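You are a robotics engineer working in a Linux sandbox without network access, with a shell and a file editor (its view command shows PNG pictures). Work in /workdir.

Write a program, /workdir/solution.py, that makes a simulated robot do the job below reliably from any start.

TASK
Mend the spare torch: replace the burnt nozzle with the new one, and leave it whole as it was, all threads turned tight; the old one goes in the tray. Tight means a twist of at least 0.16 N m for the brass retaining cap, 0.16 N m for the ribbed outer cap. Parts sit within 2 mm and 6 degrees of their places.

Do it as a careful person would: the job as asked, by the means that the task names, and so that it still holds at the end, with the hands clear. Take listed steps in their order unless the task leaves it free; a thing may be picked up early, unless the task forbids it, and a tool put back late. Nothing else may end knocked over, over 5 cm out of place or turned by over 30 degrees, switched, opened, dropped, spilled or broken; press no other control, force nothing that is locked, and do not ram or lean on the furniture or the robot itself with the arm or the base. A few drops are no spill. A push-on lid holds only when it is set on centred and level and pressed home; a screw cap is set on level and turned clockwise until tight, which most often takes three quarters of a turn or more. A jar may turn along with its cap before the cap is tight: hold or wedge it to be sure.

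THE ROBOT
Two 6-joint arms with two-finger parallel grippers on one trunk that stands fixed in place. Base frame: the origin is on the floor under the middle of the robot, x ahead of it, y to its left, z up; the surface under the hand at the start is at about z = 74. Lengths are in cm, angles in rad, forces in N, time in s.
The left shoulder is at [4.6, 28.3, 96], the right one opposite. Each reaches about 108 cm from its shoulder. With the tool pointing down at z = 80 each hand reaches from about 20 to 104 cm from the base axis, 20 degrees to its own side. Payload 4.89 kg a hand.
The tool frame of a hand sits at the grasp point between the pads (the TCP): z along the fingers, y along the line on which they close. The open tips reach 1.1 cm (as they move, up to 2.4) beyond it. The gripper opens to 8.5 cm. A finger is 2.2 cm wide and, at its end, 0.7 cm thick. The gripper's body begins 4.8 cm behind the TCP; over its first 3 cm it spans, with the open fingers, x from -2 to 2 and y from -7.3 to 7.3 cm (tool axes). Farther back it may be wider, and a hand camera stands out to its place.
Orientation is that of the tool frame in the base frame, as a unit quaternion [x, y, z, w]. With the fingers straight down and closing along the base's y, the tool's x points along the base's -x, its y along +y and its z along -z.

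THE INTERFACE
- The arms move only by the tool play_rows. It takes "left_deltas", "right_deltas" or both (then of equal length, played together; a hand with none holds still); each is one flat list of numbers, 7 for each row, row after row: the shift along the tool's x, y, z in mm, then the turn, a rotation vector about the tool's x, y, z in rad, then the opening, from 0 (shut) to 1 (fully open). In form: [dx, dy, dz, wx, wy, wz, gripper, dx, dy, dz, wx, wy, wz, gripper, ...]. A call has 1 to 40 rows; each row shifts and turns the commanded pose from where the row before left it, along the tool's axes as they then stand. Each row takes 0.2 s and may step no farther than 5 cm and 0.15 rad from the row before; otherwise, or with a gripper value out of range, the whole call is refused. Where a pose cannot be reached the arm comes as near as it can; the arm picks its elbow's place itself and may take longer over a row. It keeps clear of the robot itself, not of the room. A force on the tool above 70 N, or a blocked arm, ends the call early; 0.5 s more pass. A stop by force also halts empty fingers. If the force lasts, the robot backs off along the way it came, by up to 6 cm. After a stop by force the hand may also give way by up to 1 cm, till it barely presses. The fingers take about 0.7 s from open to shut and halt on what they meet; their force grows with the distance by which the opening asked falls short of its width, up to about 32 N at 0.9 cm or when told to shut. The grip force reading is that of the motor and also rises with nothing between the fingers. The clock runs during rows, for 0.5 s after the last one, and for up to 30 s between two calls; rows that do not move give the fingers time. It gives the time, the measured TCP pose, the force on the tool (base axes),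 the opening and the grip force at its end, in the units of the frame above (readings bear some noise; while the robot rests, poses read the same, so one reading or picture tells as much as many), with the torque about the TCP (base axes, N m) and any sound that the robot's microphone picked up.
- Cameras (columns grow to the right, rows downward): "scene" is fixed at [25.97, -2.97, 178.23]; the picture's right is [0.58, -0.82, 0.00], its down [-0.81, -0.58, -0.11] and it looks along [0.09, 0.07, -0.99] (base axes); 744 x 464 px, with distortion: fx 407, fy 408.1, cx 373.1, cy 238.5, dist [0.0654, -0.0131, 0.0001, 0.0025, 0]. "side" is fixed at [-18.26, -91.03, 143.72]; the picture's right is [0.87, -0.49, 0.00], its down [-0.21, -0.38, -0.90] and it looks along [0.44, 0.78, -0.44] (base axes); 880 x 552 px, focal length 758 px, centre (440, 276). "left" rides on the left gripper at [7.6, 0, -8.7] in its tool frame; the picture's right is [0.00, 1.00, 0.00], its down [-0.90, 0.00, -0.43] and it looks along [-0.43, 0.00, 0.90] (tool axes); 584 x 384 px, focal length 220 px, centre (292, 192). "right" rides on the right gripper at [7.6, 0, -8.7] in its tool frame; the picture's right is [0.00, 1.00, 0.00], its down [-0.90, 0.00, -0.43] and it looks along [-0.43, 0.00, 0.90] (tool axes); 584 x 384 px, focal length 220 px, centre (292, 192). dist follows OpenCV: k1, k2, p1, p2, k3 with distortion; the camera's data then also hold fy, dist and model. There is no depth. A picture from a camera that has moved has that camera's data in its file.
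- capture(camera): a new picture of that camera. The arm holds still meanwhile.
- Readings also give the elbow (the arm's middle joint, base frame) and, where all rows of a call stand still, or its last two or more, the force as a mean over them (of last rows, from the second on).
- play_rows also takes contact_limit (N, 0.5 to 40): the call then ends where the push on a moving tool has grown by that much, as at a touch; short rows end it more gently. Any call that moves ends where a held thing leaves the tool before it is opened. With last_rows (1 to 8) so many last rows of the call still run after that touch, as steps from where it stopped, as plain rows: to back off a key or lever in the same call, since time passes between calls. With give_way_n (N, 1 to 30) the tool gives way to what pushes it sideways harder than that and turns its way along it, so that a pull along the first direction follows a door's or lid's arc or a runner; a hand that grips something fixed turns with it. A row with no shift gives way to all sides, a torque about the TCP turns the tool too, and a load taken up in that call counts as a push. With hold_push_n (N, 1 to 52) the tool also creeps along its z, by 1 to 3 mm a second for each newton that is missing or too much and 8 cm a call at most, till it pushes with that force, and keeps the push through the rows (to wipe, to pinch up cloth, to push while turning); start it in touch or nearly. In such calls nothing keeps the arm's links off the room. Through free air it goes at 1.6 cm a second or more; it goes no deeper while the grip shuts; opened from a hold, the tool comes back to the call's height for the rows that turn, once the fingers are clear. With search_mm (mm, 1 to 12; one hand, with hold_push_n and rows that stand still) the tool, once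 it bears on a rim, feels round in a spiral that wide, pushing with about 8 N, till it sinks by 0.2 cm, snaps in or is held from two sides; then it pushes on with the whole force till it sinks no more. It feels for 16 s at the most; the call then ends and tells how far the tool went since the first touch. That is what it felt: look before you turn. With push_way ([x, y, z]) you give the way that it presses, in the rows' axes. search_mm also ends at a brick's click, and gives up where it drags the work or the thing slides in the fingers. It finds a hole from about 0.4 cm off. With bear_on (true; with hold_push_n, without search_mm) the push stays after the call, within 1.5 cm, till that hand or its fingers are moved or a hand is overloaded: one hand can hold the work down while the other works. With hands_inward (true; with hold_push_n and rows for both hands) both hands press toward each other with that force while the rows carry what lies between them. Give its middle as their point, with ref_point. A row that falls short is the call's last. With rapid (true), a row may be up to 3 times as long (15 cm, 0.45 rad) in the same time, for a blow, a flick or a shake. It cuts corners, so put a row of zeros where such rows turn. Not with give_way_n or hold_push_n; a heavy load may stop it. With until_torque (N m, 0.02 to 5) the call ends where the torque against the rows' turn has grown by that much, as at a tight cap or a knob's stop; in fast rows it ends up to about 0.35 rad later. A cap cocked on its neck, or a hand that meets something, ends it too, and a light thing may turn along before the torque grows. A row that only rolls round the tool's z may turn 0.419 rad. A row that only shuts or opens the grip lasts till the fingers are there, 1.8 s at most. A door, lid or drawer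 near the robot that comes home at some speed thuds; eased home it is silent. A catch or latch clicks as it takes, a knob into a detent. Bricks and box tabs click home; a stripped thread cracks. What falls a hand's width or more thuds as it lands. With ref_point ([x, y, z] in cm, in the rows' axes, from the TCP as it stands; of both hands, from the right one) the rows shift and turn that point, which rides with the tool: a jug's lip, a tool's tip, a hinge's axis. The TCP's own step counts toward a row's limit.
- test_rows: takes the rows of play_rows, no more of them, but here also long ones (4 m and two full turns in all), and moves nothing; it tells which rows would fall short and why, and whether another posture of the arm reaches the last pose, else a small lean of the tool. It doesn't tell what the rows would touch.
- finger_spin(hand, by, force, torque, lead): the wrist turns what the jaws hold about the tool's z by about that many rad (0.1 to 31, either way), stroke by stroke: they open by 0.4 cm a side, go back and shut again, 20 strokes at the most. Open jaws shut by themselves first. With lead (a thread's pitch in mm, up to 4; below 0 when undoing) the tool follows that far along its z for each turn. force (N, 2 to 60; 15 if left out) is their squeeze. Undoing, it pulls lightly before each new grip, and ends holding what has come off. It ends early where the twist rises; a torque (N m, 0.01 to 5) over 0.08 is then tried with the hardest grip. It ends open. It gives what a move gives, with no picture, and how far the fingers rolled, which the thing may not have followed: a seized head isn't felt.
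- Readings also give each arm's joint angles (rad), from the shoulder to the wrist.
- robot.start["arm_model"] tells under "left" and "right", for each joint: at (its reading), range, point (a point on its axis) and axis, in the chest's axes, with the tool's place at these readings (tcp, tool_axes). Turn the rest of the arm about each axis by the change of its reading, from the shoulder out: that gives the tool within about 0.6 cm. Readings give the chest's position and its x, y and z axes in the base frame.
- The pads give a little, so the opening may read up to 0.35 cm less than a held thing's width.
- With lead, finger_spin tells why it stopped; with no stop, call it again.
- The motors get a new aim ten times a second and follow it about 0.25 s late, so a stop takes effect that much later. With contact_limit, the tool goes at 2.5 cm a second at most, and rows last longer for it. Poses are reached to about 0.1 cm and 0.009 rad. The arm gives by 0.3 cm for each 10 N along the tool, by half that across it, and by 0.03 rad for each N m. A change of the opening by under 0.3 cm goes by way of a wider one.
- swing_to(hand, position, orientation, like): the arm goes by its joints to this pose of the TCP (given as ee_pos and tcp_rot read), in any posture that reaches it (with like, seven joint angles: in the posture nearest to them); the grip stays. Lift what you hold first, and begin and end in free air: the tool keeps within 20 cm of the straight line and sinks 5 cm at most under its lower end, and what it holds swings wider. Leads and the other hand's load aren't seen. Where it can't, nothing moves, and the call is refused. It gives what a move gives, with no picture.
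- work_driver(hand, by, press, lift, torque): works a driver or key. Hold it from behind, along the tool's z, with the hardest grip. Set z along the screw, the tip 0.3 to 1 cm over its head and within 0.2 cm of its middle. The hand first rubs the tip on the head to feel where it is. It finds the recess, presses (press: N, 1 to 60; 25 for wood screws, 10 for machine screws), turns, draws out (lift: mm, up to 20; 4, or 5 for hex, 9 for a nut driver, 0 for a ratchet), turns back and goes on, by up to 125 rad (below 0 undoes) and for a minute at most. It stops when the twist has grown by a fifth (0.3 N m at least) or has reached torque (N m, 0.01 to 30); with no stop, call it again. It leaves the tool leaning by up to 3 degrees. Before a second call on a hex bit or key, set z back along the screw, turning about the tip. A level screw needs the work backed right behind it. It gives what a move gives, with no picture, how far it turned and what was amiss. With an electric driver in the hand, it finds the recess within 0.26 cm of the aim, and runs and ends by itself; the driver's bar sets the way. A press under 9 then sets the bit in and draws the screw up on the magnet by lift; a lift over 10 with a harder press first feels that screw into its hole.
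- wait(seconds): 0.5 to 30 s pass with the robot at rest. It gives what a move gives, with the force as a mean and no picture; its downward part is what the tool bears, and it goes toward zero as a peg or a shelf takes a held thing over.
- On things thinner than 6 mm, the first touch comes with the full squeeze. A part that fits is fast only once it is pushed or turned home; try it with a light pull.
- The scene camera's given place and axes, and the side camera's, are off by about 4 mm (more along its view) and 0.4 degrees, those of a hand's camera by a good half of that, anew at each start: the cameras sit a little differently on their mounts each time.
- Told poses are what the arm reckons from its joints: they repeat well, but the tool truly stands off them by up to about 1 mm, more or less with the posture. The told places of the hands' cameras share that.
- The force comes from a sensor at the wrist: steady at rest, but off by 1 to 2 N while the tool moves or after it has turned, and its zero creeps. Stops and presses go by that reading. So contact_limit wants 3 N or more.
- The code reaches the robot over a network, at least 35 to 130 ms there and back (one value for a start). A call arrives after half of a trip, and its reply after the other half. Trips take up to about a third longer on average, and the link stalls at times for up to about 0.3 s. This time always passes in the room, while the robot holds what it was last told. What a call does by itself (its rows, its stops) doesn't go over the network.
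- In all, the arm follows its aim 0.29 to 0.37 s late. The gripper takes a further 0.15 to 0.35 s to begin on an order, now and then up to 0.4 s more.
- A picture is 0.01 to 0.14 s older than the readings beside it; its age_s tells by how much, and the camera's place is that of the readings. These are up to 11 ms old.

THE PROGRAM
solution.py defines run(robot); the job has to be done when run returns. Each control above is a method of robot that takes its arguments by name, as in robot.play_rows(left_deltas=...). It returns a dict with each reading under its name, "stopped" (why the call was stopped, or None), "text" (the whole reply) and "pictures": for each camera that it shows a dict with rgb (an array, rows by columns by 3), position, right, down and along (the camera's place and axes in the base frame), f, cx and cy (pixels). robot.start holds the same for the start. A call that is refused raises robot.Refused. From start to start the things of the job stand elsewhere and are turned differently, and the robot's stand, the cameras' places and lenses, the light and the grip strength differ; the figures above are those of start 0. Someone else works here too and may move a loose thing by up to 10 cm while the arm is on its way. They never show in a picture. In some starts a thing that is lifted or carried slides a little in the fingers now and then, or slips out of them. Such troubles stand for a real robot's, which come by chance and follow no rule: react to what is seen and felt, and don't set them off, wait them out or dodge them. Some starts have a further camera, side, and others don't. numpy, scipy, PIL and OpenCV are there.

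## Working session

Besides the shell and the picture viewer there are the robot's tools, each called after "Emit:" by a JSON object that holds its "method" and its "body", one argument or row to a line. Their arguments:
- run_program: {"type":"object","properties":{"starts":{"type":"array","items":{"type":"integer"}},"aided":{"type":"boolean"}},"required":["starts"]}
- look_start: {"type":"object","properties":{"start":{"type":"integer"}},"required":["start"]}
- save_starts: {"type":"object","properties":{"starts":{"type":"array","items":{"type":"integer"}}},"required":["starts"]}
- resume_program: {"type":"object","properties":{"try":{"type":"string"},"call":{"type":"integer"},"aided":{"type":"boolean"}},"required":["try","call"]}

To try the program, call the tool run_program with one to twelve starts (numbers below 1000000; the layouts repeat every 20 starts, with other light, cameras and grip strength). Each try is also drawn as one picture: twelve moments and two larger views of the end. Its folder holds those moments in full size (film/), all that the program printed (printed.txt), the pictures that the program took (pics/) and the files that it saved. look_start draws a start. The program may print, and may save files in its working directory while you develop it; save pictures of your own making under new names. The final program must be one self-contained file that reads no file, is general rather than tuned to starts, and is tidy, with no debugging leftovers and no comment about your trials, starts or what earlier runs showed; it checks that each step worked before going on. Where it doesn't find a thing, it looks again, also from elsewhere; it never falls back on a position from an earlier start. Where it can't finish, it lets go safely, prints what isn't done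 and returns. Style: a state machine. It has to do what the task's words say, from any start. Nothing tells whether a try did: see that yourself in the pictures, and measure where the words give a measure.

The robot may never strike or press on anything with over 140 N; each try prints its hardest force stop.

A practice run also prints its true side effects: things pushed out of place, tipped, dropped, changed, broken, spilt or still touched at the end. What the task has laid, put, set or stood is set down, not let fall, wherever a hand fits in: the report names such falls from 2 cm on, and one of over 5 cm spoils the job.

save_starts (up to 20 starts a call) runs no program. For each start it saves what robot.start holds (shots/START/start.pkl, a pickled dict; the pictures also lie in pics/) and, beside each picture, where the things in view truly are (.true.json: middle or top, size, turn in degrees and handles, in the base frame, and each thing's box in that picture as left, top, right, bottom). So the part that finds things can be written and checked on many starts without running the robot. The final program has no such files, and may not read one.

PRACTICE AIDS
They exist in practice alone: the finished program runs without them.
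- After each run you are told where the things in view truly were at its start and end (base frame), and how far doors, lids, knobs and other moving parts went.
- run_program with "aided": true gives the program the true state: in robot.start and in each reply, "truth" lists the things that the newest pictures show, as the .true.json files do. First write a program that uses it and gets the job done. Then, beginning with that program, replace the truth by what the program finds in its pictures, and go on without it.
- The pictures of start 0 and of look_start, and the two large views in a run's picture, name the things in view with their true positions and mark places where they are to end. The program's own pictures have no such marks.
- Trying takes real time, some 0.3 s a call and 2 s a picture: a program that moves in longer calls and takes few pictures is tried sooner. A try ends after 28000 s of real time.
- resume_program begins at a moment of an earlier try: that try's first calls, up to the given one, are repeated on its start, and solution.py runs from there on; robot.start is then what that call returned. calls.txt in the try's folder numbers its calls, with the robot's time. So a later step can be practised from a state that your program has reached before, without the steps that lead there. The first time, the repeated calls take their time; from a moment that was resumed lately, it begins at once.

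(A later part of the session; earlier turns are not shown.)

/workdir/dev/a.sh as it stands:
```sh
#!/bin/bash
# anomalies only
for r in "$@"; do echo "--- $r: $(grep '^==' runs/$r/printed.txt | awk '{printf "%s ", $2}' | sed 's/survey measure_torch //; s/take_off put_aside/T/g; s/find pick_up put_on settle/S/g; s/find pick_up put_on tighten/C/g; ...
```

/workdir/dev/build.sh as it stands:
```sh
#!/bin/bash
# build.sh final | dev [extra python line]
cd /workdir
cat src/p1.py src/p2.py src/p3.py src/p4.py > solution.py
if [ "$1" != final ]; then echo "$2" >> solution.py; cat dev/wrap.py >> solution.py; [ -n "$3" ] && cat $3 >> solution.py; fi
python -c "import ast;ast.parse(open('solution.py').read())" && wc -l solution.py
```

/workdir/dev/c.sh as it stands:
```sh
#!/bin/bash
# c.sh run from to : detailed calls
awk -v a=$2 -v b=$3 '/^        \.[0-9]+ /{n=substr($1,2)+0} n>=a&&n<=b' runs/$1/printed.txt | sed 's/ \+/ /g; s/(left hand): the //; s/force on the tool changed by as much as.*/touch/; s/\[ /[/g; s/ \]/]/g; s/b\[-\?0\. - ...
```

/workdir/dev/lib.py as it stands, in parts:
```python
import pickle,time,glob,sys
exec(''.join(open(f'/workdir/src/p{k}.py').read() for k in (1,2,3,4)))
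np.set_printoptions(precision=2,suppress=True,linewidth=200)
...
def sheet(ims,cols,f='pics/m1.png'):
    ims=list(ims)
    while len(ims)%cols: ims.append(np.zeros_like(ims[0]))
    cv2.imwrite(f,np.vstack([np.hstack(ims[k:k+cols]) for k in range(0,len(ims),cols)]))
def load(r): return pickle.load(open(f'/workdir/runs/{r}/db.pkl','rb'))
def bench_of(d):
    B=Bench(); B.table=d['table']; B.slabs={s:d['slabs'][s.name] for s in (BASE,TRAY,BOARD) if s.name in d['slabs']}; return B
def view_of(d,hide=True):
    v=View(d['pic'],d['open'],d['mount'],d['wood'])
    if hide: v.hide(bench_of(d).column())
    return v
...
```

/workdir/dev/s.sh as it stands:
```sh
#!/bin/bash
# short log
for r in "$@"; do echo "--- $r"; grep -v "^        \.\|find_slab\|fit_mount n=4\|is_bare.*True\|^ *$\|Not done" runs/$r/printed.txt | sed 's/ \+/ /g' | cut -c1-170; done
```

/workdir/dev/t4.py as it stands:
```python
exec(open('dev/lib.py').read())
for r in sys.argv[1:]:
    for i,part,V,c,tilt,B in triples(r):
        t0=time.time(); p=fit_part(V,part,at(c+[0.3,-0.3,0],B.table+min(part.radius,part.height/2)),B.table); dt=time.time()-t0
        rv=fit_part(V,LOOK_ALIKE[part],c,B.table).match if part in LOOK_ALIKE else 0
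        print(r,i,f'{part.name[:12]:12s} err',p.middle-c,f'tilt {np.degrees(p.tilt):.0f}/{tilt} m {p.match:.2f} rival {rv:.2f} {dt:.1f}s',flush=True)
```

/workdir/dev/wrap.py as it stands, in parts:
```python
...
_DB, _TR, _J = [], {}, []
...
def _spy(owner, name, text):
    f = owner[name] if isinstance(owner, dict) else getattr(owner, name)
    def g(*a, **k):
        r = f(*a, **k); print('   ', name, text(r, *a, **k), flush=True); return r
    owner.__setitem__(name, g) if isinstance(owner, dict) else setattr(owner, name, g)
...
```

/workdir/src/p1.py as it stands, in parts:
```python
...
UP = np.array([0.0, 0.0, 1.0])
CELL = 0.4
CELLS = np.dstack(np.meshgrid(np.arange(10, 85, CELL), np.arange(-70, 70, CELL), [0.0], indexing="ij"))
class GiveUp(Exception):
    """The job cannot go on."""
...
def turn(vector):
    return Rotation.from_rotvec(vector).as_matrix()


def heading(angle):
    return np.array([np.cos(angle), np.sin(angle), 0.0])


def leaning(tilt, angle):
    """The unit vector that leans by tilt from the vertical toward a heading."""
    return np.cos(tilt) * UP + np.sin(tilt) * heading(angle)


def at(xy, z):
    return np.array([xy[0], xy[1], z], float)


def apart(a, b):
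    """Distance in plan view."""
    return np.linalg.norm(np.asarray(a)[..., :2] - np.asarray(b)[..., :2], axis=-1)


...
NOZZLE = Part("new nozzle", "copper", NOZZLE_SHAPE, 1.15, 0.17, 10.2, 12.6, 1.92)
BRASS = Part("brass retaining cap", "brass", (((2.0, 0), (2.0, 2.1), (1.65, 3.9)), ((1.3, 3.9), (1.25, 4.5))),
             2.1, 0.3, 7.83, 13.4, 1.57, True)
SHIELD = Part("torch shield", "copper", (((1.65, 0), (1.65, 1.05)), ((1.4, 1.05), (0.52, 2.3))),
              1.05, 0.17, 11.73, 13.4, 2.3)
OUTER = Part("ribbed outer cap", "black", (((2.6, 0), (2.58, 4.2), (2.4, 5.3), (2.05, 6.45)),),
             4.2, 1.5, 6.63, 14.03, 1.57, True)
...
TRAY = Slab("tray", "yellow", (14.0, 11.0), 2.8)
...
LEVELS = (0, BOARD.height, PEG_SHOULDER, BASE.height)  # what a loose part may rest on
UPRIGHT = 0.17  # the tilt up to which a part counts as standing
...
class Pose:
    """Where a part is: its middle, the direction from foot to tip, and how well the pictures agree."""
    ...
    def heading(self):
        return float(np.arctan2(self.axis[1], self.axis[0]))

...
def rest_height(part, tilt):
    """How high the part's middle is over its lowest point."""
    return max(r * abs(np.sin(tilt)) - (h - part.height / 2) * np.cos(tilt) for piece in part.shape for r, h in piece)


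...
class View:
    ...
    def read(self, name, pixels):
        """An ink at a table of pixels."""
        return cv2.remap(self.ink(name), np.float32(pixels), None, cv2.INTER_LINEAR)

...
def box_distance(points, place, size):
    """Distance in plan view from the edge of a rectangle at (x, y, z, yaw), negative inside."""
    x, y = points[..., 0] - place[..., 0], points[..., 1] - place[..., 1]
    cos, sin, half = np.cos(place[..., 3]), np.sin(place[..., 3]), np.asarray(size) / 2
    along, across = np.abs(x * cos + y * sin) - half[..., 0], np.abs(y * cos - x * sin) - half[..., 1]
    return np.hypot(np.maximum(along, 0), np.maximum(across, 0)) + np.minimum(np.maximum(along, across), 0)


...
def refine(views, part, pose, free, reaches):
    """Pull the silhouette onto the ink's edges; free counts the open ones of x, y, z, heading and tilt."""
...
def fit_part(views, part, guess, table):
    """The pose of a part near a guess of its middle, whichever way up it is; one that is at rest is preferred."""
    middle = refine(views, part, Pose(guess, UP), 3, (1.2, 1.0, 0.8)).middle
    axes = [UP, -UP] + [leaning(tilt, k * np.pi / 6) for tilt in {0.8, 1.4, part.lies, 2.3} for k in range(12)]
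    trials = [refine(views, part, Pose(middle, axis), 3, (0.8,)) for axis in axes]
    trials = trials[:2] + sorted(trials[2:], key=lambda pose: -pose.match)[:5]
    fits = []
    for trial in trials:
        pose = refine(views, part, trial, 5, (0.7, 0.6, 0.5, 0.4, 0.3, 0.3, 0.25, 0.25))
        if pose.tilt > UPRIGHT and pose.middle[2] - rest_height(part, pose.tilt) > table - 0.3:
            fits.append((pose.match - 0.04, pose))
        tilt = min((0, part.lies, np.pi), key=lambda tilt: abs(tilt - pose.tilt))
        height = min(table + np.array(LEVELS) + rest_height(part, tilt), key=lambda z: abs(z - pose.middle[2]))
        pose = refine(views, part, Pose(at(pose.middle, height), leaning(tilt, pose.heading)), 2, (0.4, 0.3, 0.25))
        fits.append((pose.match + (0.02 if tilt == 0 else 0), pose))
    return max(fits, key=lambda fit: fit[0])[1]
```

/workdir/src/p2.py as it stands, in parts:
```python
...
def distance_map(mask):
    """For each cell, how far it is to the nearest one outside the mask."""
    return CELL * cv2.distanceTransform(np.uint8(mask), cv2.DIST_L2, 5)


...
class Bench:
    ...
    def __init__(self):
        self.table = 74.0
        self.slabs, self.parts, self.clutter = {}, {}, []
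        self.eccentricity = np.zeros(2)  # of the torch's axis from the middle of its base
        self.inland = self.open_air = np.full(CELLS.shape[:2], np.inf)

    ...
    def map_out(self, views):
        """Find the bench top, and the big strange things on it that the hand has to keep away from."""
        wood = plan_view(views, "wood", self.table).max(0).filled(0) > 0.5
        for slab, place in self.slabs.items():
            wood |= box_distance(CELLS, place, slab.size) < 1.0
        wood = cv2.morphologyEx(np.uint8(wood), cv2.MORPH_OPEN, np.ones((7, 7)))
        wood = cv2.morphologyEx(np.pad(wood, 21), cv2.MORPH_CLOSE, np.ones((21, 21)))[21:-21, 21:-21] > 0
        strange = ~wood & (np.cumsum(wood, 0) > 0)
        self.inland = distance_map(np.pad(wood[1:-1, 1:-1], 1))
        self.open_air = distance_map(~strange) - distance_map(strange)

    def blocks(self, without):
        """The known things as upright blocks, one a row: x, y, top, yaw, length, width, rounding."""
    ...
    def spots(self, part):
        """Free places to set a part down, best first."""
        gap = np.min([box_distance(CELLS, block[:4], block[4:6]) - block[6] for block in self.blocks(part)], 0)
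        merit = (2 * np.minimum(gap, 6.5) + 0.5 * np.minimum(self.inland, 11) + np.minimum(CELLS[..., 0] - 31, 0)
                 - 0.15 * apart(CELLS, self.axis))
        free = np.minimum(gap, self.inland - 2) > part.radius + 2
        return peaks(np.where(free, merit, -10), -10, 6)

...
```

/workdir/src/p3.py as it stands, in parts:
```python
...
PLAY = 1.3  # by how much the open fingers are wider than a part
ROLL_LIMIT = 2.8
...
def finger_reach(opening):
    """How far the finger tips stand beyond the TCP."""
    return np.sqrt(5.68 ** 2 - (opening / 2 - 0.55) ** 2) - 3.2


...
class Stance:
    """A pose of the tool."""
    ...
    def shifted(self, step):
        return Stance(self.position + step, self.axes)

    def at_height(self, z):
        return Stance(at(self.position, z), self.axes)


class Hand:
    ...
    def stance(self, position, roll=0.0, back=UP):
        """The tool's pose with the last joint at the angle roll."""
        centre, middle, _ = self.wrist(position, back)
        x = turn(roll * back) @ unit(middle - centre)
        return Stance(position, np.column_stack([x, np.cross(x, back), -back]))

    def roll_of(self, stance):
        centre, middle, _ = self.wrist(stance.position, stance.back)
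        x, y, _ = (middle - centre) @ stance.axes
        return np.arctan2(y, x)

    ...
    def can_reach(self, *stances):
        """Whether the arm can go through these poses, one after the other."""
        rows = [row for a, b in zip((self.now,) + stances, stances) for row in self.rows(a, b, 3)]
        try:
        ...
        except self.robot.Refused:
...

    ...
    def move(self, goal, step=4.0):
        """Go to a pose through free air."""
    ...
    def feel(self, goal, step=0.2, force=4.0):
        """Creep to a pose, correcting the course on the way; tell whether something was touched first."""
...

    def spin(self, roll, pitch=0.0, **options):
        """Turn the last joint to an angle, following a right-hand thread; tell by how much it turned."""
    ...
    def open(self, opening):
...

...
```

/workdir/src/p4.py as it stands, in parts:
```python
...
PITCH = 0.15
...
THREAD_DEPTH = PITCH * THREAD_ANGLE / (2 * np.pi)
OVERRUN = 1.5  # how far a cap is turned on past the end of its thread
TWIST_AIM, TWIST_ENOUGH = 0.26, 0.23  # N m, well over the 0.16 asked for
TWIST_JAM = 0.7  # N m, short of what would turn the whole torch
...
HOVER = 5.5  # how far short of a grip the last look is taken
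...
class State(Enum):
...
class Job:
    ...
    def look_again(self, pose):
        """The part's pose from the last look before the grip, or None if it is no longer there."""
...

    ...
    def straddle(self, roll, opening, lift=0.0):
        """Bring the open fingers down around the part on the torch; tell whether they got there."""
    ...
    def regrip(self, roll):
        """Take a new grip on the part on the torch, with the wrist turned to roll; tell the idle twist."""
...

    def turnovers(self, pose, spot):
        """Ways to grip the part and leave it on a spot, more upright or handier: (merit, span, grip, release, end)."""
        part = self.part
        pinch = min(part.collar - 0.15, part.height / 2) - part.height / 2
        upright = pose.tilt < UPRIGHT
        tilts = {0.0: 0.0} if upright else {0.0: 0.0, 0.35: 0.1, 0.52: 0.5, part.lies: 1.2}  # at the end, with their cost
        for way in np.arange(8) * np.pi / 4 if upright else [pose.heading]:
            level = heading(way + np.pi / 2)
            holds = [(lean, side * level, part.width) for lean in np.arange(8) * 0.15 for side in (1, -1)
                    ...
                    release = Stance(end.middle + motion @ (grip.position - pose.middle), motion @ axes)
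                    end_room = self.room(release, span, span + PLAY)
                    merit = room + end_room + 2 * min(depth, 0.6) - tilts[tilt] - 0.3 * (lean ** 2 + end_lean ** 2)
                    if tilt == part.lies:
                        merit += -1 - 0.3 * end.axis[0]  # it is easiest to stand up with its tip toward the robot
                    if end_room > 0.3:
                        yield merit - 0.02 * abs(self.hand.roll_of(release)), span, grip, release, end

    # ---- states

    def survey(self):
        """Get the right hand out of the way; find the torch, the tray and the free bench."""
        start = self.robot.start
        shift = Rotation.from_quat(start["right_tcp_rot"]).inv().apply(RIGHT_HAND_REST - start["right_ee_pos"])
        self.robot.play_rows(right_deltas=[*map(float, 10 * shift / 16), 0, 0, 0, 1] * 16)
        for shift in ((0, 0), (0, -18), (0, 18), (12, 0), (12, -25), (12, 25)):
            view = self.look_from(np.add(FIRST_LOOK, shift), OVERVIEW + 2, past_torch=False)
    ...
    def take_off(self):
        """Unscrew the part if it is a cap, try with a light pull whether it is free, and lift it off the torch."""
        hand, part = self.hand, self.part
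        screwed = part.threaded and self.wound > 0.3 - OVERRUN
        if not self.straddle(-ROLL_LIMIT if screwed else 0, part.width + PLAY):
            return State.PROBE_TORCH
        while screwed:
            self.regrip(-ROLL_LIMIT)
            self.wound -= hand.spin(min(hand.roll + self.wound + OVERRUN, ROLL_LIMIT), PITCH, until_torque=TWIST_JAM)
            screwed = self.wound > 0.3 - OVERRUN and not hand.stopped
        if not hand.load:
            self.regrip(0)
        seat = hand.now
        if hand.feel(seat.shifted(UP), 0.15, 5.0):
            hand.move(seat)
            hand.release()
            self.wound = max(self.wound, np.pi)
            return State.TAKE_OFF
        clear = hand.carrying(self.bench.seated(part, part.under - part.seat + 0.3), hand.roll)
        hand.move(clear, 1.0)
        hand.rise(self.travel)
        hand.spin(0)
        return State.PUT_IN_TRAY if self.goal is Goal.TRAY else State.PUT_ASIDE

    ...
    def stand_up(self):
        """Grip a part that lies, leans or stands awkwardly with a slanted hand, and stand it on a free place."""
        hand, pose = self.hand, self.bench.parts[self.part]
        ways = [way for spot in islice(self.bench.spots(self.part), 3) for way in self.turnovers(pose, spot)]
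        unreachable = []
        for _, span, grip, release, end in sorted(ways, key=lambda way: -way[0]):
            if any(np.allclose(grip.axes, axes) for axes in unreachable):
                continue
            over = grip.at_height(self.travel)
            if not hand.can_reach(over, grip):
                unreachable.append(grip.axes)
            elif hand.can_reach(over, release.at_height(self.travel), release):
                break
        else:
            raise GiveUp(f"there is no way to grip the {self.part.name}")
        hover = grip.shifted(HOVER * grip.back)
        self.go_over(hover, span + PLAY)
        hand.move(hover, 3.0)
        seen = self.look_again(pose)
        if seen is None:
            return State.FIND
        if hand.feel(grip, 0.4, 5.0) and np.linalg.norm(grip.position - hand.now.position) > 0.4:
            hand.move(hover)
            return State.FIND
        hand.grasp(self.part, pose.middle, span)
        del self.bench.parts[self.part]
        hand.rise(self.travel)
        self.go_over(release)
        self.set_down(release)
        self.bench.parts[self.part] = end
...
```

```bash
cd /workdir && cat > dev/logp.py <<'E'
import re,numpy as np,glob,sys
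np.set_printoptions(precision=2,suppress=True,linewidth=200)
def arr(s): return np.array([float(x) for x in s.replace(',',' ').split()])
def parse(r):
    out=[];state=part=None
    for l in open(f'/workdir/runs/{r}/printed.txt'):
        m=re.match(r'== (\w+) \[(.*?)\]',l)
        if m: state,part=m.groups(); continue
        m=re.match(r'\s+\.(\d+) t([\d.]+) n(\d+) (.*?) ?p\[(.*?)\] b\[(.*?)\] q7 (\S+) op (\S+) F\[(.*?)\] Mz (\S+)(.*)',l)
        if m:
            g=m.groups(); d=dict(i=int(g[0]),t=float(g[1]),n=int(g[2]),opt=g[3],p=arr(g[4]),b=arr(g[5]),q=float(g[6]),op=float(g[7]),F=arr(g[8]),M=float(g[9]),state=state,part=part,stop='STOP' in g[10])
            k=re.search(r'part \[(.*?)\] t(\d+)',g[10]); d['c']=k and arr(k.group(1)); d['tilt']=k and int(k.group(2))
            k=re.search(r'inhand \[(.*?)\]',g[10]); d['ih']=arr(k.group(1)) if k else None
            out.append(d)
    return out
E
python - <<'E'
exec(open('dev/logp.py').read())
for r in sorted(x[5:] for x in glob.glob('runs/016*')):
    T=open(f'runs/{r}/printed.txt').read()
    m=re.findall(r'fit_mount n=\d tip \[(.*?)\] mount (.*) err (\S+)',T)[-1]; tip=arr(m[0]); true=np.round(tip[:2])
    L=parse(r)
    ih=[ (d['part'][:3],d['ih'][:2]) for a,d in zip(L,L[1:]) if d['state']=='put_on' and a['state']!='put_on' and d['ih'] is not None]
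    held=[d['p'][:2]-true for d in L if d['state'] in('tighten','take_off') and d['ih'] is not None and d['p'][2]<85 and d['n']>5 and abs(d['q'])<2.3]
    print(r[9:],'tip err',tip[:2]-true,f'{tip[2]-88.03:.2f}','mount',m[1],m[2],'| turned',np.mean(held,0),'| ihx',np.array([b[0] for a,b in ih]))
E
dev/c.sh 016_start10 116 135 150
```

```text
0 tip err [-0.06 -0.15] -0.02 mount [0.07 0.23 0.12] [ 0.67  0.47 -0.18] 0.09 | turned [-0.05 -0.1 ] | ihx [ 0.05  0.04  0.04 -0.04]
1 tip err [ 0.   -0.06] -0.02 mount [ 0.14 -0.21  0.58] [ 0.19 -0.11 -0.31] 0.13 | turned [-0.02 -0.04] | ihx [-0.01  0.03 -0.05 -0.03]
10 tip err [ 0.09 -0.06] -0.06 mount [0.22 0.24 0.32] [ 0.56  0.33 -0.54] 0.14 | turned [-0.07 -0.02] | ihx [0.11 0.08 0.15 0.11]
11 tip err [-0.14  0.01] -0.01 mount [-0.01 -0.12  0.51] [0.25 0.08 0.29] 0.13 | turned [0.02 0.03] | ihx [-0.1  -0.07 -0.12 -0.24]
14 tip err [0.03 0.13] -0.05 mount [-0.06 -0.   -0.02] [ 0.7   0.23 -0.04] 0.11 | turned [-0.03  0.08] | ihx [-0.1  -0.03 -0.05 -0.18]
3 tip err [ 0.1  -0.07] -0.04 mount [-0.02  0.04 -0.5 ] [ 0.92  0.03 -0.14] 0.09 | turned [-0.04 -0.04] | ihx [0.11 0.09 0.08 0.04]
4 tip err [ 0.   -0.08] -0.01 mount [-0.19  0.16  0.13] [0.69 0.28 0.26] 0.08 | turned [ 0.01 -0.02] | ihx []
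5 tip err [-0.09  0.01] -0.05 mount [ 0.19 -0.02 -0.36] [ 0.69  0.67 -0.17] 0.08 | turned [-0.02  0.  ] | ihx [-0.01 -0.01 -0.1  -0.2 ]
6 tip err [-0.05  0.03] 0.00 mount [ 0.3  -0.24  0.23] [ 0.25 -0.09  0.16] 0.10 | turned [0.1  0.02] | ihx [-0.06 -0.04 -0.07 -0.21]
7 tip err [-0.06 -0.04] -0.08 mount [-0.07  0.03 -0.12] [ 0.85 -0.13 -0.07] 0.08 | turned [0.02 0.04] | ihx [-0.01  0.01 -0.1  -0.13]
8 tip err [ 0.   -0.12] 0.00 mount [-0.21  0.07  0.14] [0.48 0.19 0.2 ] 0.11 | turned [-0.04 -0.04] | ihx [-0.04  0.07  0.09 -0.04]
9 tip err [ 0.   -0.12] 0.02 mount [-0.19  0.18  0.46] [ 0.33 -0.24 -0.35] 0.21 | turned [ 0.02 -0.07] | ihx [ 0.03  0.1  -0.05 -0.05]
 .116 t161.4 n7 {'con': 6.0} p[48.12 -5.09 87.07] b[0. 0.01] q7 -2.80 op 5.28 F[0.8 0.1 0.3] Mz 0.0 part [48. -5. 84.1] t0 
 .117 t163.4 n7 {'con': 6.0} p[48.06 -5.09 84.34] q7 -2.80 op 5.28 F[-0.7 0. -0.7] Mz -0.01 part [48. -5. 84.1] t0 
 .118 t165.2 n1 p[48.07 -5. 84.33] b[-0. -0.01] q7 -2.80 op 3.88 F[0.1 3.4 -0.2] Mz 0.02 part [48. -5. 84.1] t0 
 .119 t169.1 n14 {'unt': 0.7} p[48.07 -5.06 84.45] q7 2.79 op 3.84 F[-3.9 0. -1.9] Mz 0.23 part [48. -5. 84.2] t0 inhand [-0.12 0.02 -0.08] 
 .120 t170.3 n1 p[48.05 -5.1 84.45] q7 2.79 op 5.32 F[-4.5 -1.8 -1.8] Mz 0.25 part [48. -5. 84.2] t0 
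 .121 t174.0 n14 p[48.05 -5.1 84.46] q7 -2.80 op 5.32 F[0.1 -0.1 -0.4] Mz -0.01 part [48. -5. 84.2] t0 
 .122 t175.8 n1 p[48.09 -5.01 84.48] b[-0. -0.01] q7 -2.80 op 3.96 F[0.5 2.7 0.3] Mz 0.0 part [48. -5. 84.2] t0 
 .123 t179.3 n14 {'unt': 0.7} p[48.07 -5.02 84.6] q7 2.80 op 3.96 F[-3.4 -0.1 -1.3] Mz 0.25 part [48. -5. 84.4] t0 inhand [-0.06 0.05 -0.15] 
 .124 t180.5 n1 p[48.03 -5.11 84.62] q7 2.80 op 5.32 F[-4.7 -1.4 -1.2] Mz 0.24 part [48. -5. 84.4] t0 
 .125 t183.9 n14 p[48.01 -5.12 84.62] q7 -2.80 op 5.32 F[0.8 1.3 0.3] Mz 0.0 part [48. -5. 84.4] t0 
 .126 t184.8 n1 {'con': 8.0} p[48.13 -5.05 84.6] q7 -2.80 op 5.32 F[-0.3 -0.6 -0.5] Mz 0.01 part [48. -5. 84.4] t0 
 .127 t186.6 n1 p[48.15 -5. 84.6] q7 -2.80 op 4.0 F[-0.6 -1.1 -0.1] Mz 0.0 part [48. -5. 84.4] t0 
 .128 t190.1 n14 {'unt': 0.7} p[48.1 -5.09 84.76] q7 2.81 op 4.0 F[-5.1 -4.1 -1.7] Mz 0.2 part [48. -5. 84.5] t0 inhand [-0.09 0.03 -0.08] 
 .129 t191.3 n1 p[48.14 -4.97 84.75] q7 2.81 op 5.32 F[-4.9 -1.6 -1.5] Mz 0.23 part [48. -5. 84.5] t0 
 .130 t194.8 n14 p[48.1 -5.01 84.74] q7 -2.80 op 5.32 F[0.4 -0.9 0.2] Mz -0.01 part [48. -5. 84.5] t0 
 .131 t196.6 n1 p[48.12 -4.97 84.74] q7 -2.80 op 3.88 F[0.1 0.1 -0.2] Mz -0.01 part [48. -5. 84.5] t0 
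 .132 t199.0 n9 {'unt': 0.7} p[47.96 -5. 84.8] q7 0.76 op 3.88 F[-7.7 1.5 0.9] Mz 0.13 part [48. -5. 84.6] t0 inhand [-0.03 -0.01 -0.14] 
 .133 t200.4 n7 {'con': 5.0} p[47.99 -5.02 85.] q7 0.77 op 3.88 F[-2.5 1.2 -1.2] Mz -0.01 part [48.1 -5. 84.8] t0 inhand [-0.1 0. -0.14] STOP row 4 to
 .134 t201.5 n2 p[47.99 -4.98 84.79] b[0. 0.01] q7 0.75 op 3.88 F[-3.6 1.3 -1.] Mz 0.02 part [48. -5. 84.6] t0 inhand [0. -0.02 -0.15] 
 .135 t202.7 n1 p[48.06 -5.01 84.78] b[0. 0.01] q7 0.75 op 5.32 F[-0.2 -0.2 -0.7] Mz 0.0 part [48. -5. 84.5] t0 
== take_off [brass retaining cap] t=202.7 call 135
```

```bash
cd /workdir && cat > dev/slips.py <<'E'
exec(open('dev/logp.py').read())
for r in sorted(x[5:] for a in sys.argv[1:] for x in glob.glob(f'runs/{a}*')):
    L=parse(r)
    for k,(a,d) in enumerate(zip(L,L[1:])):
        if d['state']=='recover' and a['state']!='recover':
            e=L[min(k+5,len(L)-1)]; b=L[k-1]
            print(r,a['i'],a['state'],a['part'][:10],'from',b['p'],'to',a['p'],f"dt {a['t']-b['t']:.1f} op {a['op']}",'| part',a['c'],a['tilt'],'->',e['c'],e['tilt'])
E
python dev/slips.py 014 015 016; dev/s.sh 016_start1 | sed -n '/find \[brass/,/tighten \[brass/p'; dev/s.sh 016_start6 | sed -n '6,34p' | grep -v "fit_part torch"
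```

```text
014_start1 60 stand_up new nozzle from [41.85 13.62 76.59] to [41.77 13.7  92.92] dt 2.2 op 0.0 | part [44.8  8.3 75.6] 0 -> [44.8  8.3 75.6] 0
015_start14 104 take_off ribbed out from [38.08  0.16 85.32] to [38.01  0.06 91.92] dt 3.1 op 0.0 | part [38.   0.  84.3] 0 -> [38.   0.  84.3] 0
015_start14 261 take_off burnt nozz from [38.01  0.13 89.54] to [38.02  0.12 93.97] dt 1.3 op 0.0 | part [37.9  0.  85.8] 0 -> [37.9  0.  85.8] 0
015_start14 274 find burnt nozz from [ 31.57  12.49 105.9 ] to [ 54.97 -31.49  92.04] dt 4.3 op 8.52 | part [37.9  0.  85.8] 0 -> None None
015_start14 281 find burnt nozz from [ 54.83 -31.17 100.06] to [ 54.68 -31.09 100.94] dt 0.9 op 8.48 | part None None -> None None
015_start14 286 find burnt nozz from [ 54.61 -30.83 102.  ] to [ 54.49 -30.81 102.46] dt 0.9 op 8.52 | part None None -> None None
015_start14 291 find burnt nozz from [ 54.35 -30.54 103.84] to [ 54.32 -30.52 104.23] dt 1.0 op 8.52 | part None None -> None None
015_start14 296 find burnt nozz from [ 54.22 -30.28 105.24] to [ 54.1  -30.28 105.46] dt 1.0 op 8.52 | part None None -> None None
015_start14 307 find burnt nozz from [ 31.58  12.06 105.97] to [ 55.01 -31.45  92.09] dt 4.2 op 8.52 | part [37.9  0.  85.8] 0 -> None None
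015_start14 314 find burnt nozz from [ 54.87 -31.11 100.34] to [ 54.79 -31.03 100.73] dt 0.9 op 8.52 | part None None -> None None
015_start4 61 stand_up new nozzle from [41.22 10.96 93.96] to [35.81 -8.91 93.9 ] dt 4.4 op 0.0 | part [ 31.2 -15.5  75.6] 0 -> [ 31.2 -15.5  75.6] 0
015_start4 347 find torch shie from [ 35.15 -19.86  92.01] to [ 54.73 -31.67  91.94] dt 3.1 op 8.51 | part [36.4 -9.6 75.1] 0 -> [36.4 -9.6 75.1] 0
015_start4 354 find torch shie from [ 54.61 -31.48  99.46] to [ 54.55 -31.41  99.91] dt 0.8 op 8.51 | part [36.4 -9.6 75.1] 0 -> [36.4 -9.6 75.1] 0
015_start4 359 find torch shie from [ 54.34 -31.12 101.6 ] to [ 54.34 -30.98 102.  ] dt 0.8 op 8.51 | part [36.4 -9.6 75.1] 0 -> [36.4 -9.6 75.1] 0
015_start4 364 find torch shie from [ 54.18 -30.78 103.56] to [ 54.09 -30.68 103.85] dt 0.8 op 8.51 | part [36.4 -9.6 75.1] 0 -> [36.4 -9.6 75.1] 0
015_start4 369 find torch shie from [ 53.95 -30.47 105.05] to [ 53.94 -30.47 105.27] dt 0.8 op 8.51 | part [36.4 -9.6 75.1] 0 -> [36.4 -9.6 75.1] 0
015_start4 387 find torch shie from [ 35.18 -19.82  91.93] to [ 54.25 -31.81  91.96] dt 3.2 op 8.51 | part [36.4 -9.6 75.1] 0 -> [36.4 -9.6 75.1] 0
015_start4 394 find torch shie from [ 54.05 -31.58 100.86] to [ 53.9  -31.42 101.57] dt 0.8 op 8.51 | part [36.4 -9.6 75.1] 0 -> [36.4 -9.6 75.1] 0
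015_start4 399 find torch shie from [ 53.83 -31.09 103.32] to [ 53.66 -30.94 103.96] dt 0.8 op 8.51 | part [36.4 -9.6 75.1] 0 -> [36.4 -9.6 75.1] 0
015_start9 287 find torch shie from [43.38  7.96 91.96] to [33.46 -5.24 92.04] dt 1.9 op 8.53 | part [32.7  5.2 75.1] 0 -> [32.7  5.2 75.1] 0
015_start9 305 find torch shie from [43.36  8.   92.03] to [33.58 -5.27 92.04] dt 2.0 op 8.53 | part [32.7  5.2 75.1] 0 -> [32.7  5.2 75.1] 0
015_start9 323 find torch shie from [43.41  8.03 91.99] to [33.42 -5.28 92.09] dt 2.0 op 8.53 | part [32.7  5.2 75.1] 0 -> [32.7  5.2 75.1] 0
015_start9 341 find torch shie from [43.39  7.93 91.94] to [33.45 -5.23 92.02] dt 1.9 op 8.53 | part [32.7  5.2 75.1] 0 -> [32.7  5.2 75.1] 0
015_start9 359 find torch shie from [43.4   7.94 92.01] to [33.56 -5.25 91.96] dt 1.9 op 8.53 | part [32.7  5.2 75.1] 0 -> [32.7  5.2 75.1] 0
015_start9 377 find torch shie from [43.37  7.99 92.04] to [33.51 -5.34 91.93] dt 1.9 op 8.53 | part [32.7  5.2 75.1] 0 -> [32.7  5.2 75.1] 0
015_start9 395 find torch shie from [43.35  7.95 92.03] to [33.46 -5.22 92.01] dt 2.0 op 8.53 | part [32.7  5.2 75.1] 0 -> [32.7  5.2 75.1] 0
015_start9 413 find torch shie from [43.4   7.96 92.04] to [33.47 -5.27 92.02] dt 1.9 op 8.53 | part [32.7  5.2 75.1] 0 -> [32.7  5.2 75.1] 0
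016_start1 273 pick_up brass reta from [33.56 11.16 76.59] to [33.54 11.14 93.94] dt 2.4 op 0.0 | part [32.2 -0.8 76. ] 103 -> [32.2 -0.8 76. ] 103
016_start1 324 pick_up brass reta from [46.89 13.42 76.58] to [46.91 13.42 91.66] dt 2.1 op 0.0 | part [46.7 13.  76.2] 0 -> [46.7 13.  76.2] 0
016_start3 239 pick_up new nozzle from [38.49 18.04 76.56] to [38.56 18.04 90.03] dt 1.9 op 0.0 | part [38.3 18.1 75.6] 0 -> [38.3 18.1 75.6] 0
016_start4 215 pick_up new nozzle from [35.73 -5.77 76.6 ] to [35.76 -5.8  90.61] dt 2.0 op 0.0 | part [35.6 -5.6 75.6] 0 -> [35.6 -5.6 75.6] 0
016_start4 242 pick_up new nozzle from [35.61 -5.73 76.66] to [35.5  -5.65 93.43] dt 2.2 op 0.0 | part [33.9 -8.7 75. ] 110 -> [33.9 -8.7 75. ] 110
016_start6 86 stand_up new nozzle from [ 44.21 -17.63  93.95] to [ 44.06 -18.45  94.  ] dt 2.7 op 0.0 | part [ 32.1 -11.4  75. ] 110 -> [ 32.1 -11.4  75. ] 110
016_start9 276 pick_up torch shie from [33.09  5.1  76.62] to [33.13  5.15 90.89] dt 2.0 op 0.0 | part [33.4  6.9 75.1] 0 -> [33.4  6.9 75.1] 0
== find [brass retaining cap] t=390.1 call 257
 fit_part brass retaining cap: [33.55 11.1 76.21] tilt 0 head 0 match 0.85 | true [33.6 11.2 76.2] t0
== pick_up [brass retaining cap] t=397.8 call 264
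 look_again [33.55 11.14 76.21] tilt 0 head 0 match 0.90 shift [-0. 0.04 0. ] | true [33.6 11.2 76.2] t0
The brass retaining cap is not in the fingers as it should be.
== recover [brass retaining cap] t=412.2 call 273
== find [brass retaining cap] t=415.4 call 275
 fit_part brass retaining cap: [32.2 -0.91 75.77] tilt 102 head 81 match 0.91 | true [32.2 -0.8 76. ] t103
== stand_up [brass retaining cap] t=432.7 call 290
 look_again [32.25 -1.04 75.77] tilt 102 head 81 match 0.90 shift [ 0.04 -0.13 0. ] | true [32.2 -0.8 76. ] t103
 !! moved brass retaining cap [48.4, 13.2, 76.8] -> [46.9, 13.4, 76.2] tilt 0
== find [brass retaining cap] t=468.4 call 308
 fit_part brass retaining cap: [46.87 13.37 76.21] tilt 0 head 0 match 0.84 | true [46.9 13.4 76.2] t0
== pick_up [brass retaining cap] t=475.1 call 315
 look_again [46.88 13.4 76.21] tilt 0 head 0 match 0.94 shift [0. 0.03 0. ] | true [46.9 13.4 76.2] t0
The brass retaining cap is not in the fingers as it should be.
== recover [brass retaining cap] t=489.3 call 324
== find [brass retaining cap] t=493.4 call 327
 fit_part brass retaining cap: [46.71 12.95 76.21] tilt 0 head 0 match 0.87 | true [46.7 13. 76.2] t0
== pick_up [brass retaining cap] t=510.8 call 342
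 look_again [46.73 12.95 76.21] tilt 0 head 0 match 0.94 shift [0.02 0. 0. ] | true [46.7 13. 76.2] t0
== put_on [brass retaining cap] t=525.3 call 351
 !! moved brass retaining cap [43.0, -0.1, 85.2] -> [43.0, 0.0, 84.5] tilt 0
== tighten [brass retaining cap] t=539.5 call 360
== find [new nozzle] t=54.1 call 44
 fit_part new nozzle: [27.87 18.97 74.96] tilt 110 head 161 match 0.92 | true [27.9 18.9 75. ] t110
== stand_up [new nozzle] t=61.0 call 50
 look_again [27.86 18.97 74.96] tilt 110 head 161 match 0.96 shift [-0.01 -0. 0. ] | true [27.9 18.9 75. ] t110
== find [new nozzle] t=90.6 call 68
 fit_part new nozzle: [ 44.42 -17.59 74.96] tilt 110 head 163 match 0.94 | true [ 44.4 -17.6 75. ] t110
== stand_up [new nozzle] t=97.2 call 75
 look_again [ 44.43 -17.64 74.96] tilt 110 head 163 match 0.95 shift [ 0.01 -0.05 0. ] | true [ 44.4 -17.6 75. ] t110
The new nozzle is not in the fingers as it should be.
== recover [new nozzle] t=115.2 call 86
== find [new nozzle] t=118.2 call 88
 fit_part new nozzle: [ 32.04 -11.41 74.96] tilt 110 head -57 match 0.88 | true [ 32.1 -11.4 75. ] t110
== stand_up [new nozzle] t=135.2 call 103
 look_again [ 31.99 -11.43 74.96] tilt 110 head -57 match 0.95 shift [-0.04 -0.01 0. ] | true [ 32.1 -11.4 75. ] t110
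 !! moved new nozzle [32.0, -11.4, 75.0] -> [31.8, -11.0, 75.0] tilt 110
== find [new nozzle] t=168.3 call 121
 fit_part new nozzle: [ 44.62 -17.17 74.96] tilt 110 head -177 match 0.93 | true [ 44.6 -17.2 75. ] t110
== stand_up [new nozzle] t=174.7 call 128
 look_again [ 44.62 -17.21 74.96] tilt 110 head -177 match 0.95 shift [ 0. -0.03 0. ] | true [ 44.6 -17.2 75. ] t110
 !! moved new nozzle [31.6, -17.1, 76.0] -> [33.2, -17.1, 75.6] tilt 0
== find [new nozzle] t=207.7 call 146
 fit_part new nozzle: [ 33.15 -17.06 75.59] tilt 0 head 0 match 0.94 | true [ 33.2 -17.1 75.6] t0
== take_off [ribbed outer cap] t=214.7 call 153
== put_aside [ribbed outer cap] t=273.6 call 181
```

```bash
cd /workdir && cat > dev/ed.py <<'E'
class F:
    def __init__(s,k): s.f=f'/workdir/src/p{k}.py'; s.p=open(s.f).read()
    def sub(s,a,b):
        assert s.p.count(a)==1,(s.p.count(a),a); s.p=s.p.replace(a,b); return s
    def cut(s,a,b,new):
        assert s.p.count(a)==1,(s.p.count(a),a)
        i=s.p.index(a); j=s.p.index(b,i) if b else len(s.p); s.p=s.p[:i]+new+s.p[j:]; return s
    def __enter__(s): return s
    def __exit__(s,e,*a):
        if e is None: open(s.f,'w').write(s.p)
E
python - <<'E'
exec(open('dev/ed.py').read())
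with F(1) as f:
    f.cut('''        if pose.tilt > UPRIGHT and pose.middle[2]''','''    return max(fits''','''        stable = min((0, part.lies, np.pi), key=lambda tilt: abs(tilt - pose.tilt))
        for tilt, bonus in [(stable, 0.02 * (stable == 0))] + [(pose.tilt, -0.03)] * (pose.tilt > UPRIGHT):
            height = min(table + np.array(LEVELS) + rest_height(part, tilt), key=lambda z: abs(z - pose.middle[2]))
            if tilt != stable and abs(height - pose.middle[2]) > 0.3:  # it hangs on something
                height = max(pose.middle[2], table + rest_height(part, tilt))
            fit = refine(views, part, Pose(at(pose.middle, height), leaning(tilt, pose.heading)), 2, (0.4, 0.3, 0.25))
            fits.append((fit.match + bonus, fit))
''')
with F(2) as f:
    f.sub('self.inland = self.open_air = np','self.inland = self.from_edge = self.open_air = np')
    f.sub('''        strange = ~wood & (np.cumsum(wood, 0) > 0)
''','''        past_edge = np.cumsum(wood, 0) > 0
        strange = past_edge & ~wood
        self.from_edge = distance_map(past_edge)
''')
    f.cut('''        merit = (2 * np.minimum(gap''','''        free = ''','''        merit = (2 * np.minimum(gap, part.radius + 4) + np.minimum(self.inland, 8) + 0.4 * np.minimum(self.from_edge, 22)
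                 + np.minimum(CELLS[..., 0] - 31, 0) - 0.12 * apart(CELLS, self.axis))
''')
with F(4) as f:
    f.cut('''        screwed = part.threaded''','''        if not hand.load:
            self.regrip(0)''','''        screwed = part.threaded and self.wound > -OVERRUN
        if not self.straddle(-ROLL_LIMIT if screwed else 0, part.width + PLAY):
            return State.PROBE_TORCH
        while screwed:  # strokes of nearly a full turn leave no side load, even if the grip is a little off centre
            self.regrip(-ROLL_LIMIT)
            self.wound -= hand.spin(ROLL_LIMIT, PITCH, until_torque=TWIST_JAM)
            screwed = self.wound > -OVERRUN and not hand.stopped
''')
    f.sub('0.15, 5.0):','0.15, 8.0):').sub('self.wound = max(self.wound, np.pi)','self.wound = max(self.wound, 0)')
    f.sub('OVERRUN = 1.5  # how far a cap is turned on past','OVERRUN = 1.2  # how far at least a cap is turned on past')
    f.cut('    def turnovers','    # ---- states','''    def turnovers(self, pose, spots, tilts):
        """Ways to grip the part and leave it on a spot at one of the tilts: (merit, span, grip, release, end)."""
        part = self.part
        pinch = min(part.collar - 0.15, part.height / 2) - part.height / 2
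        for way in np.arange(8) * np.pi / 4 if np.sin(pose.tilt) < UPRIGHT else [pose.heading]:
            level = heading(way + np.pi / 2)
            holds = [(lean, side * level, part.width) for lean in np.arange(-4, 8) * 0.15 for side in (1, -1)]
            if abs(pose.tilt - np.pi / 2) < 0.4:
                holds += [(0.0, side * heading(way), part.height) for side in (1, -1)]
            for (lean, closing, span), tilt in product(holds, tilts):
                back = leaning(lean, way)
                axes = np.column_stack([np.cross(back, closing), closing, -back])
                end_lean = abs(pose.tilt - tilt - lean)
                if end_lean > (1.15 if span == part.width else 0.3):
                    continue
                depth = min(1.3, *((rest_height(part, t) + pinch * np.cos(t) - 0.17 - 1.1 * np.sin(a)) / np.cos(a)
                                   for t, a in ((pose.tilt, abs(lean)), (tilt, end_lean))))
                grip = Stance(pose.middle + pinch * pose.axis + (finger_reach(span) - depth) * back, axes)
                room = min(self.room(grip, span, span + PLAY), self.room(grip.shifted(HOVER * back), span + PLAY))
                if room < -0.2 or depth < 0.25:
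                    continue
                for (rank, spot), swing in product(enumerate(spots), np.arange(12) * np.pi / 6):
                    motion = turn(swing * UP) @ turn((tilt - pose.tilt) * level)
                    end = Pose(at(spot, self.bench.table + rest_height(part, tilt)), motion @ pose.axis)
                    release = Stance(end.middle + motion @ (grip.position - pose.middle), motion @ axes)
                    end_room = self.room(release, span, span + PLAY)
                    if end_room < 0.3:
                        continue
                    merit = room + end_room + 2 * min(depth, 0.6) - 2 * tilt ** 2 - 0.3 * (lean ** 2 + end_lean ** 2)
                    if tilt == part.lies:  # the next grip will come at a slant, from the side of the tip
                        slanted = leaning(0.8, end.heading)
                        merit += 2 * self.room(self.hand.stance(end.middle + 4 * slanted, 0, slanted), 0)
                    yield merit - 0.05 * rank - 0.02 * abs(self.hand.roll_of(release)), span, grip, release, end

    def plan_turnover(self, pose):
        """The best way within reach to stand the part up or, failing that, to lay it down handier."""
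        hand, spots, unreachable = self.hand, list(islice(self.bench.spots(self.part), 5)), []
        for tilts in ((0.0, 0.35, 0.52), (self.part.lies,)):
            ways = sorted(self.turnovers(pose, spots, tilts), key=lambda way: -way[0])
            untried = (way[1:] for way in ways if not any(np.allclose(way[2].axes, axes) for axes in unreachable))
            for span, grip, release, end in islice(untried, 25):
                over = grip.at_height(self.travel)
                if not hand.can_reach(over, grip):
                    unreachable.append(grip.axes)
                elif hand.can_reach(over, release.at_height(self.travel), release):
                    return span, grip, release, end
        raise GiveUp(f"there is no way to grip the {self.part.name}")

''')
    f.cut('''        ways = [way for spot in islice''','''        hover = grip.shifted''','''        span, grip, release, end = self.plan_turnover(pose)
''')
    f.sub('''        seen = self.look_again(pose)
        if seen is None:
            return State.FIND
        if hand.feel(grip, 0.4, 5.0) and np''','''        if self.look_again(pose) is None:
            return State.FIND
        if hand.feel(grip, 0.4, 5.0) and np''')
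E
cat > dev/chaos.py <<'E'

# ---- dev only: let go of parts in the air to exercise the recovery
_DROPS = Counter(); _RNG = []
def _chaos(name):
    f = getattr(Job, name)
    @functools.wraps(f)
    def g(self):
        if not _RNG: _RNG.append(np.random.default_rng(int(self.robot.start['pictures']['left']['rgb'].sum()) + CHAOS_SEED))
        rng, hand = _RNG[0], self.hand
        if _DROPS[self.step] < 1 and rng.random() < CHAOS_P:
            _DROPS[self.step] += 1
            if rng.random() < 0.2:
                xy, back = self.bench.axis + rng.normal(0, 0.25, 2), leaning(rng.uniform(0, 0.1), rng.uniform(0, 6.3))
            else:
                xy, back = self.bench.axis + [rng.normal(0, 2.5), rng.uniform(-16, 16)], leaning(rng.uniform(0.1, 0.45), rng.uniform(0, 6.3))
            st = hand.stance(at(xy, self.travel), 0, back)
            if self.room(st, hand.opening) > 0.3:
                hand.move(st); part = hand.load; hand.release(); hand.move(hand.stance(st.position)); hand.open(0); hand.load = part
                t = _TR[part.name]
                print(f"CHAOS {part.name} from {xy - self.bench.axis} -> {np.array(t['centre']) - at(self.bench.axis, 74)} tilt {t['tilt']} call {self.robot.n-1}")
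                raise Dropped
        return f(self)
    setattr(Job, name, g)
for _n in ('put_aside', 'put_on', 'put_in_tray'): _chaos(_n)
E
cat >> dev/wrap.py <<'E'
_spy(Job, 'plan_turnover', lambda r, s, p: f"span {r[0]} lean {r[1].back[:2]} room {s.room(r[1], r[0], r[0] + PLAY):.2f} -> {r[3].middle} tilt {np.degrees(r[3].tilt):.0f} head {np.degrees(r[3].heading):.0f} lean {r[2].back[:2]} room {s.room(r[2], r[0], r[0] + PLAY):.2f}")
E
sed -i 's/\^The\\|/^The\\|^CHAOS\\|/' dev/a.sh
cat > dev/t5.py <<'E'
exec(open('dev/lib.py').read())
ims=[]
for r in sys.argv[1:]:
    DB=load(r); B=bench_of(DB[16]); V=[view_of(dict(d,slabs=DB[16]['slabs'])) for d in DB[1:5]]; B.map_out(V)
    B.parts[NOZZLE]=Pose(np.array(DB[16]['truth']['new nozzle']['centre']),UP)
    im=np.uint8(np.dstack([np.clip(B.from_edge*8,0,255)*0+(B.open_air<0)*150,np.clip(B.inland*8,0,160),(B.inland>0)*90]))
    for part in (OUTER,SHIELD,BRASS):
        s=next(B.spots(part)); B.parts[part]=Pose(at(s,B.table+part.height/2),UP); print(r,part.name,s[:2]-B.axis,'edge',B.from_edge[tuple(np.int32((s-CELLS[0,0])[:2]/CELL))].round(1))
    gap=np.min([box_distance(CELLS,b[:4],b[4:6])-b[6] for b in B.blocks(None)],0); im[gap<0]=255
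    for k,s in enumerate(islice(B.spots(NOZZLE),5)): im[apart(CELLS,s)<1]=(0,0,255)
    ims.append(np.ascontiguousarray(im[::-1,::-1]))
sheet(ims,3)
E
python dev/t5.py 016_start0 016_start4 016_start5 016_start6 016_start10 016_start11
```

```text
016_start0 ribbed outer cap [11.62 -2.25] edge 32.0
016_start0 torch shield [  7.22 -11.45] edge 27.6
016_start0 brass retaining cap [ 9.22 10.55] edge 29.6
016_start4 ribbed outer cap [  6.78 -12.67] edge 27.2
016_start4 torch shield [ 1.98 11.73] edge 22.4
016_start4 brass retaining cap [  9.98 -20.67] edge 30.4
016_start5 ribbed outer cap [  1.9 -12.4] edge 22.4
016_start5 torch shield [  5.1 -26.4] edge 25.6
016_start5 brass retaining cap [ 9.5 29.6] edge 24.6
016_start6 ribbed outer cap [  1.6  -13.01] edge 22.0
016_start6 torch shield [  9.6  -11.01] edge 30.0
016_start6 brass retaining cap [12.8  23.39] edge 27.1
016_start10 ribbed outer cap [  5.91 -12.93] edge 26.8
016_start10 torch shield [ -2.49 -12.13] edge 18.4
016_start10 brass retaining cap [ 7.11 27.07] edge 23.2
016_start11 ribbed outer cap [11.74 -4.01] edge 32.4
016_start11 torch shield [  1.34 -12.01] edge 22.0
016_start11 brass retaining cap [ 7.74 11.59] edge 28.4
```

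View /workdir/pics/m1.png

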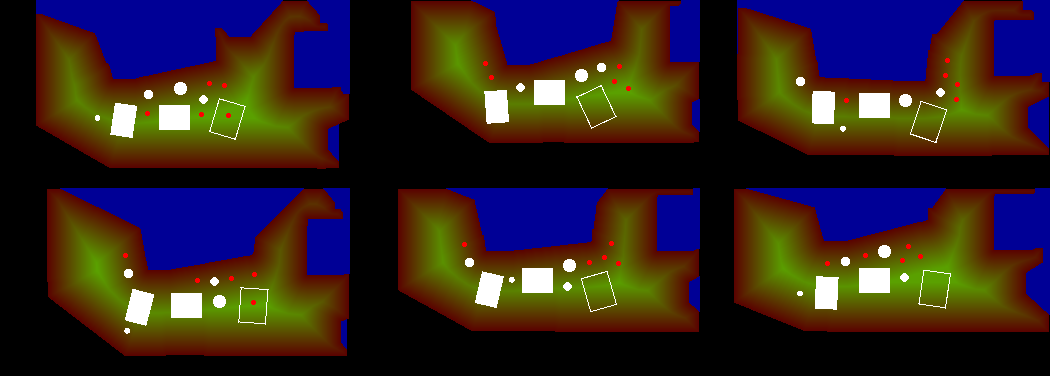

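```bash
cd /workdir && python - <<'E'
exec(open('dev/ed.py').read())
with F(2) as f:
    f.sub('self.inland = self.from_edge = self.open_air = np','self.inland = self.open_air = np')
    f.sub('''        past_edge = np.cumsum(wood, 0) > 0
        strange = past_edge & ~wood
        self.from_edge = distance_map(past_edge)
''','''        strange = ~wood & (np.cumsum(wood, 0) > 0)
''')
    f.cut('''        merit = (2 * np.minimum(gap''','''        free = ''','''        gap = np.minimum(gap, box_distance(CELLS, self.slabs[TRAY], TRAY.size))
        merit = (2 * np.minimum(gap, 6.5) + 0.6 * np.minimum(self.inland, 16) + np.minimum(CELLS[..., 0] - 31, 0)
                 - 0.12 * apart(CELLS, self.axis))
''')
E
sed -i "s/np.clip(B.from_edge\*8,0,255)\*0+//; s/B.from_edge/B.inland/" dev/t5.py; python dev/t5.py 016_start0 016_start4 016_start5 016_start6 016_start10 016_start11 | awk '{printf "%s | ", $0} NR%3==0{print ""}' | sed 's/ \+/ /g; s/016_start//g; s/ribbed outer cap\|torch shield\|brass retaining cap//g'; python dev/t4.py 016_start1 016_start4 016_start14 | grep -v "tilt 0/0 m 0.9\|burnt" | cut -c1-90 | head -12; dev/build.sh dev "CHAOS_P=0.7; CHAOS_SEED=0" dev/chaos.py
```

```text
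0  [ 11.62 -27.85] edge 16.0 | 0  [ -3.98 -32.65] edge 16.4 | 0  [ 5.62 -11.45] edge 15.9 | 
4  [ 4.78 -27.07] edge 16.1 | 4  [ -3.62 -31.07] edge 16.8 | 4  [ 4.38 31.73] edge 16.1 | 
5  [ 2.3 -34.4] edge 16.1 | 5  [ 2.3 34.8] edge 16.0 | 5  [ 9.9 38. ] edge 16.4 | 
6  [ 0. -13.01] edge 18.0 | 6  [ 4.8 28.99] edge 16.6 | 6  [12.8 31.39] edge 16.1 | 
10  [ -4.89 -12.53] edge 16.0 | 10  [-0.09 30.27] edge 15.5 | 10  [ 2.31 -35.33] edge 16.0 | 
11  [ 2.94 -12.81] edge 18.8 | 11  [ -5.46 -12.01] edge 15.2 | 11  [ 2.94 29.99] edge 16.6 | 
016_start1 16 new nozzle   err [-0.02  0.02 -0.03] tilt 110/110 m 0.92 rival 0.74 0.4s
016_start1 20 new nozzle   err [-0.06 -0.05 -0.03] tilt 110/110 m 0.93 rival 0.66 0.4s
016_start1 46 brass retain err [-0.04 -0.08  0.05] tilt 0/0 m 0.85 rival 0.00 0.4s
016_start1 54 brass retain err [ 0.11 -0.51 -0.04] tilt 102/103 m 0.90 rival 0.00 0.4s
016_start1 58 brass retain err [ 0.09 -0.44  0.05] tilt 0/0 m 0.84 rival 0.00 0.4s
016_start1 66 brass retain err [0.1  0.33 0.05] tilt 0/0 m 0.87 rival 0.00 0.4s
016_start1 76 ribbed outer err [0.11 0.03 0.02] tilt 0/0 m 0.80 rival 0.00 0.3s
016_start4 16 new nozzle   err [ 0.07 -0.   -0.35] tilt 88/71 m 0.86 rival 0.73 0.4s
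016_start4 53 new nozzle   err [ 0.05 -0.29 -0.03] tilt 110/110 m 0.93 rival 0.67 0.4s
016_start4 57 new nozzle   err [ 0.06 -0.24 -0.03] tilt 110/110 m 0.92 rival 0.75 0.4s
016_start4 61 new nozzle   err [ 0.02 -0.25 -0.03] tilt 110/110 m 0.93 rival 0.75 0.4s
016_start4 65 new nozzle   err [ 0.05 -0.21 -0.03] tilt 110/110 m 0.94 rival 0.76 0.4s
1440 solution.py
```

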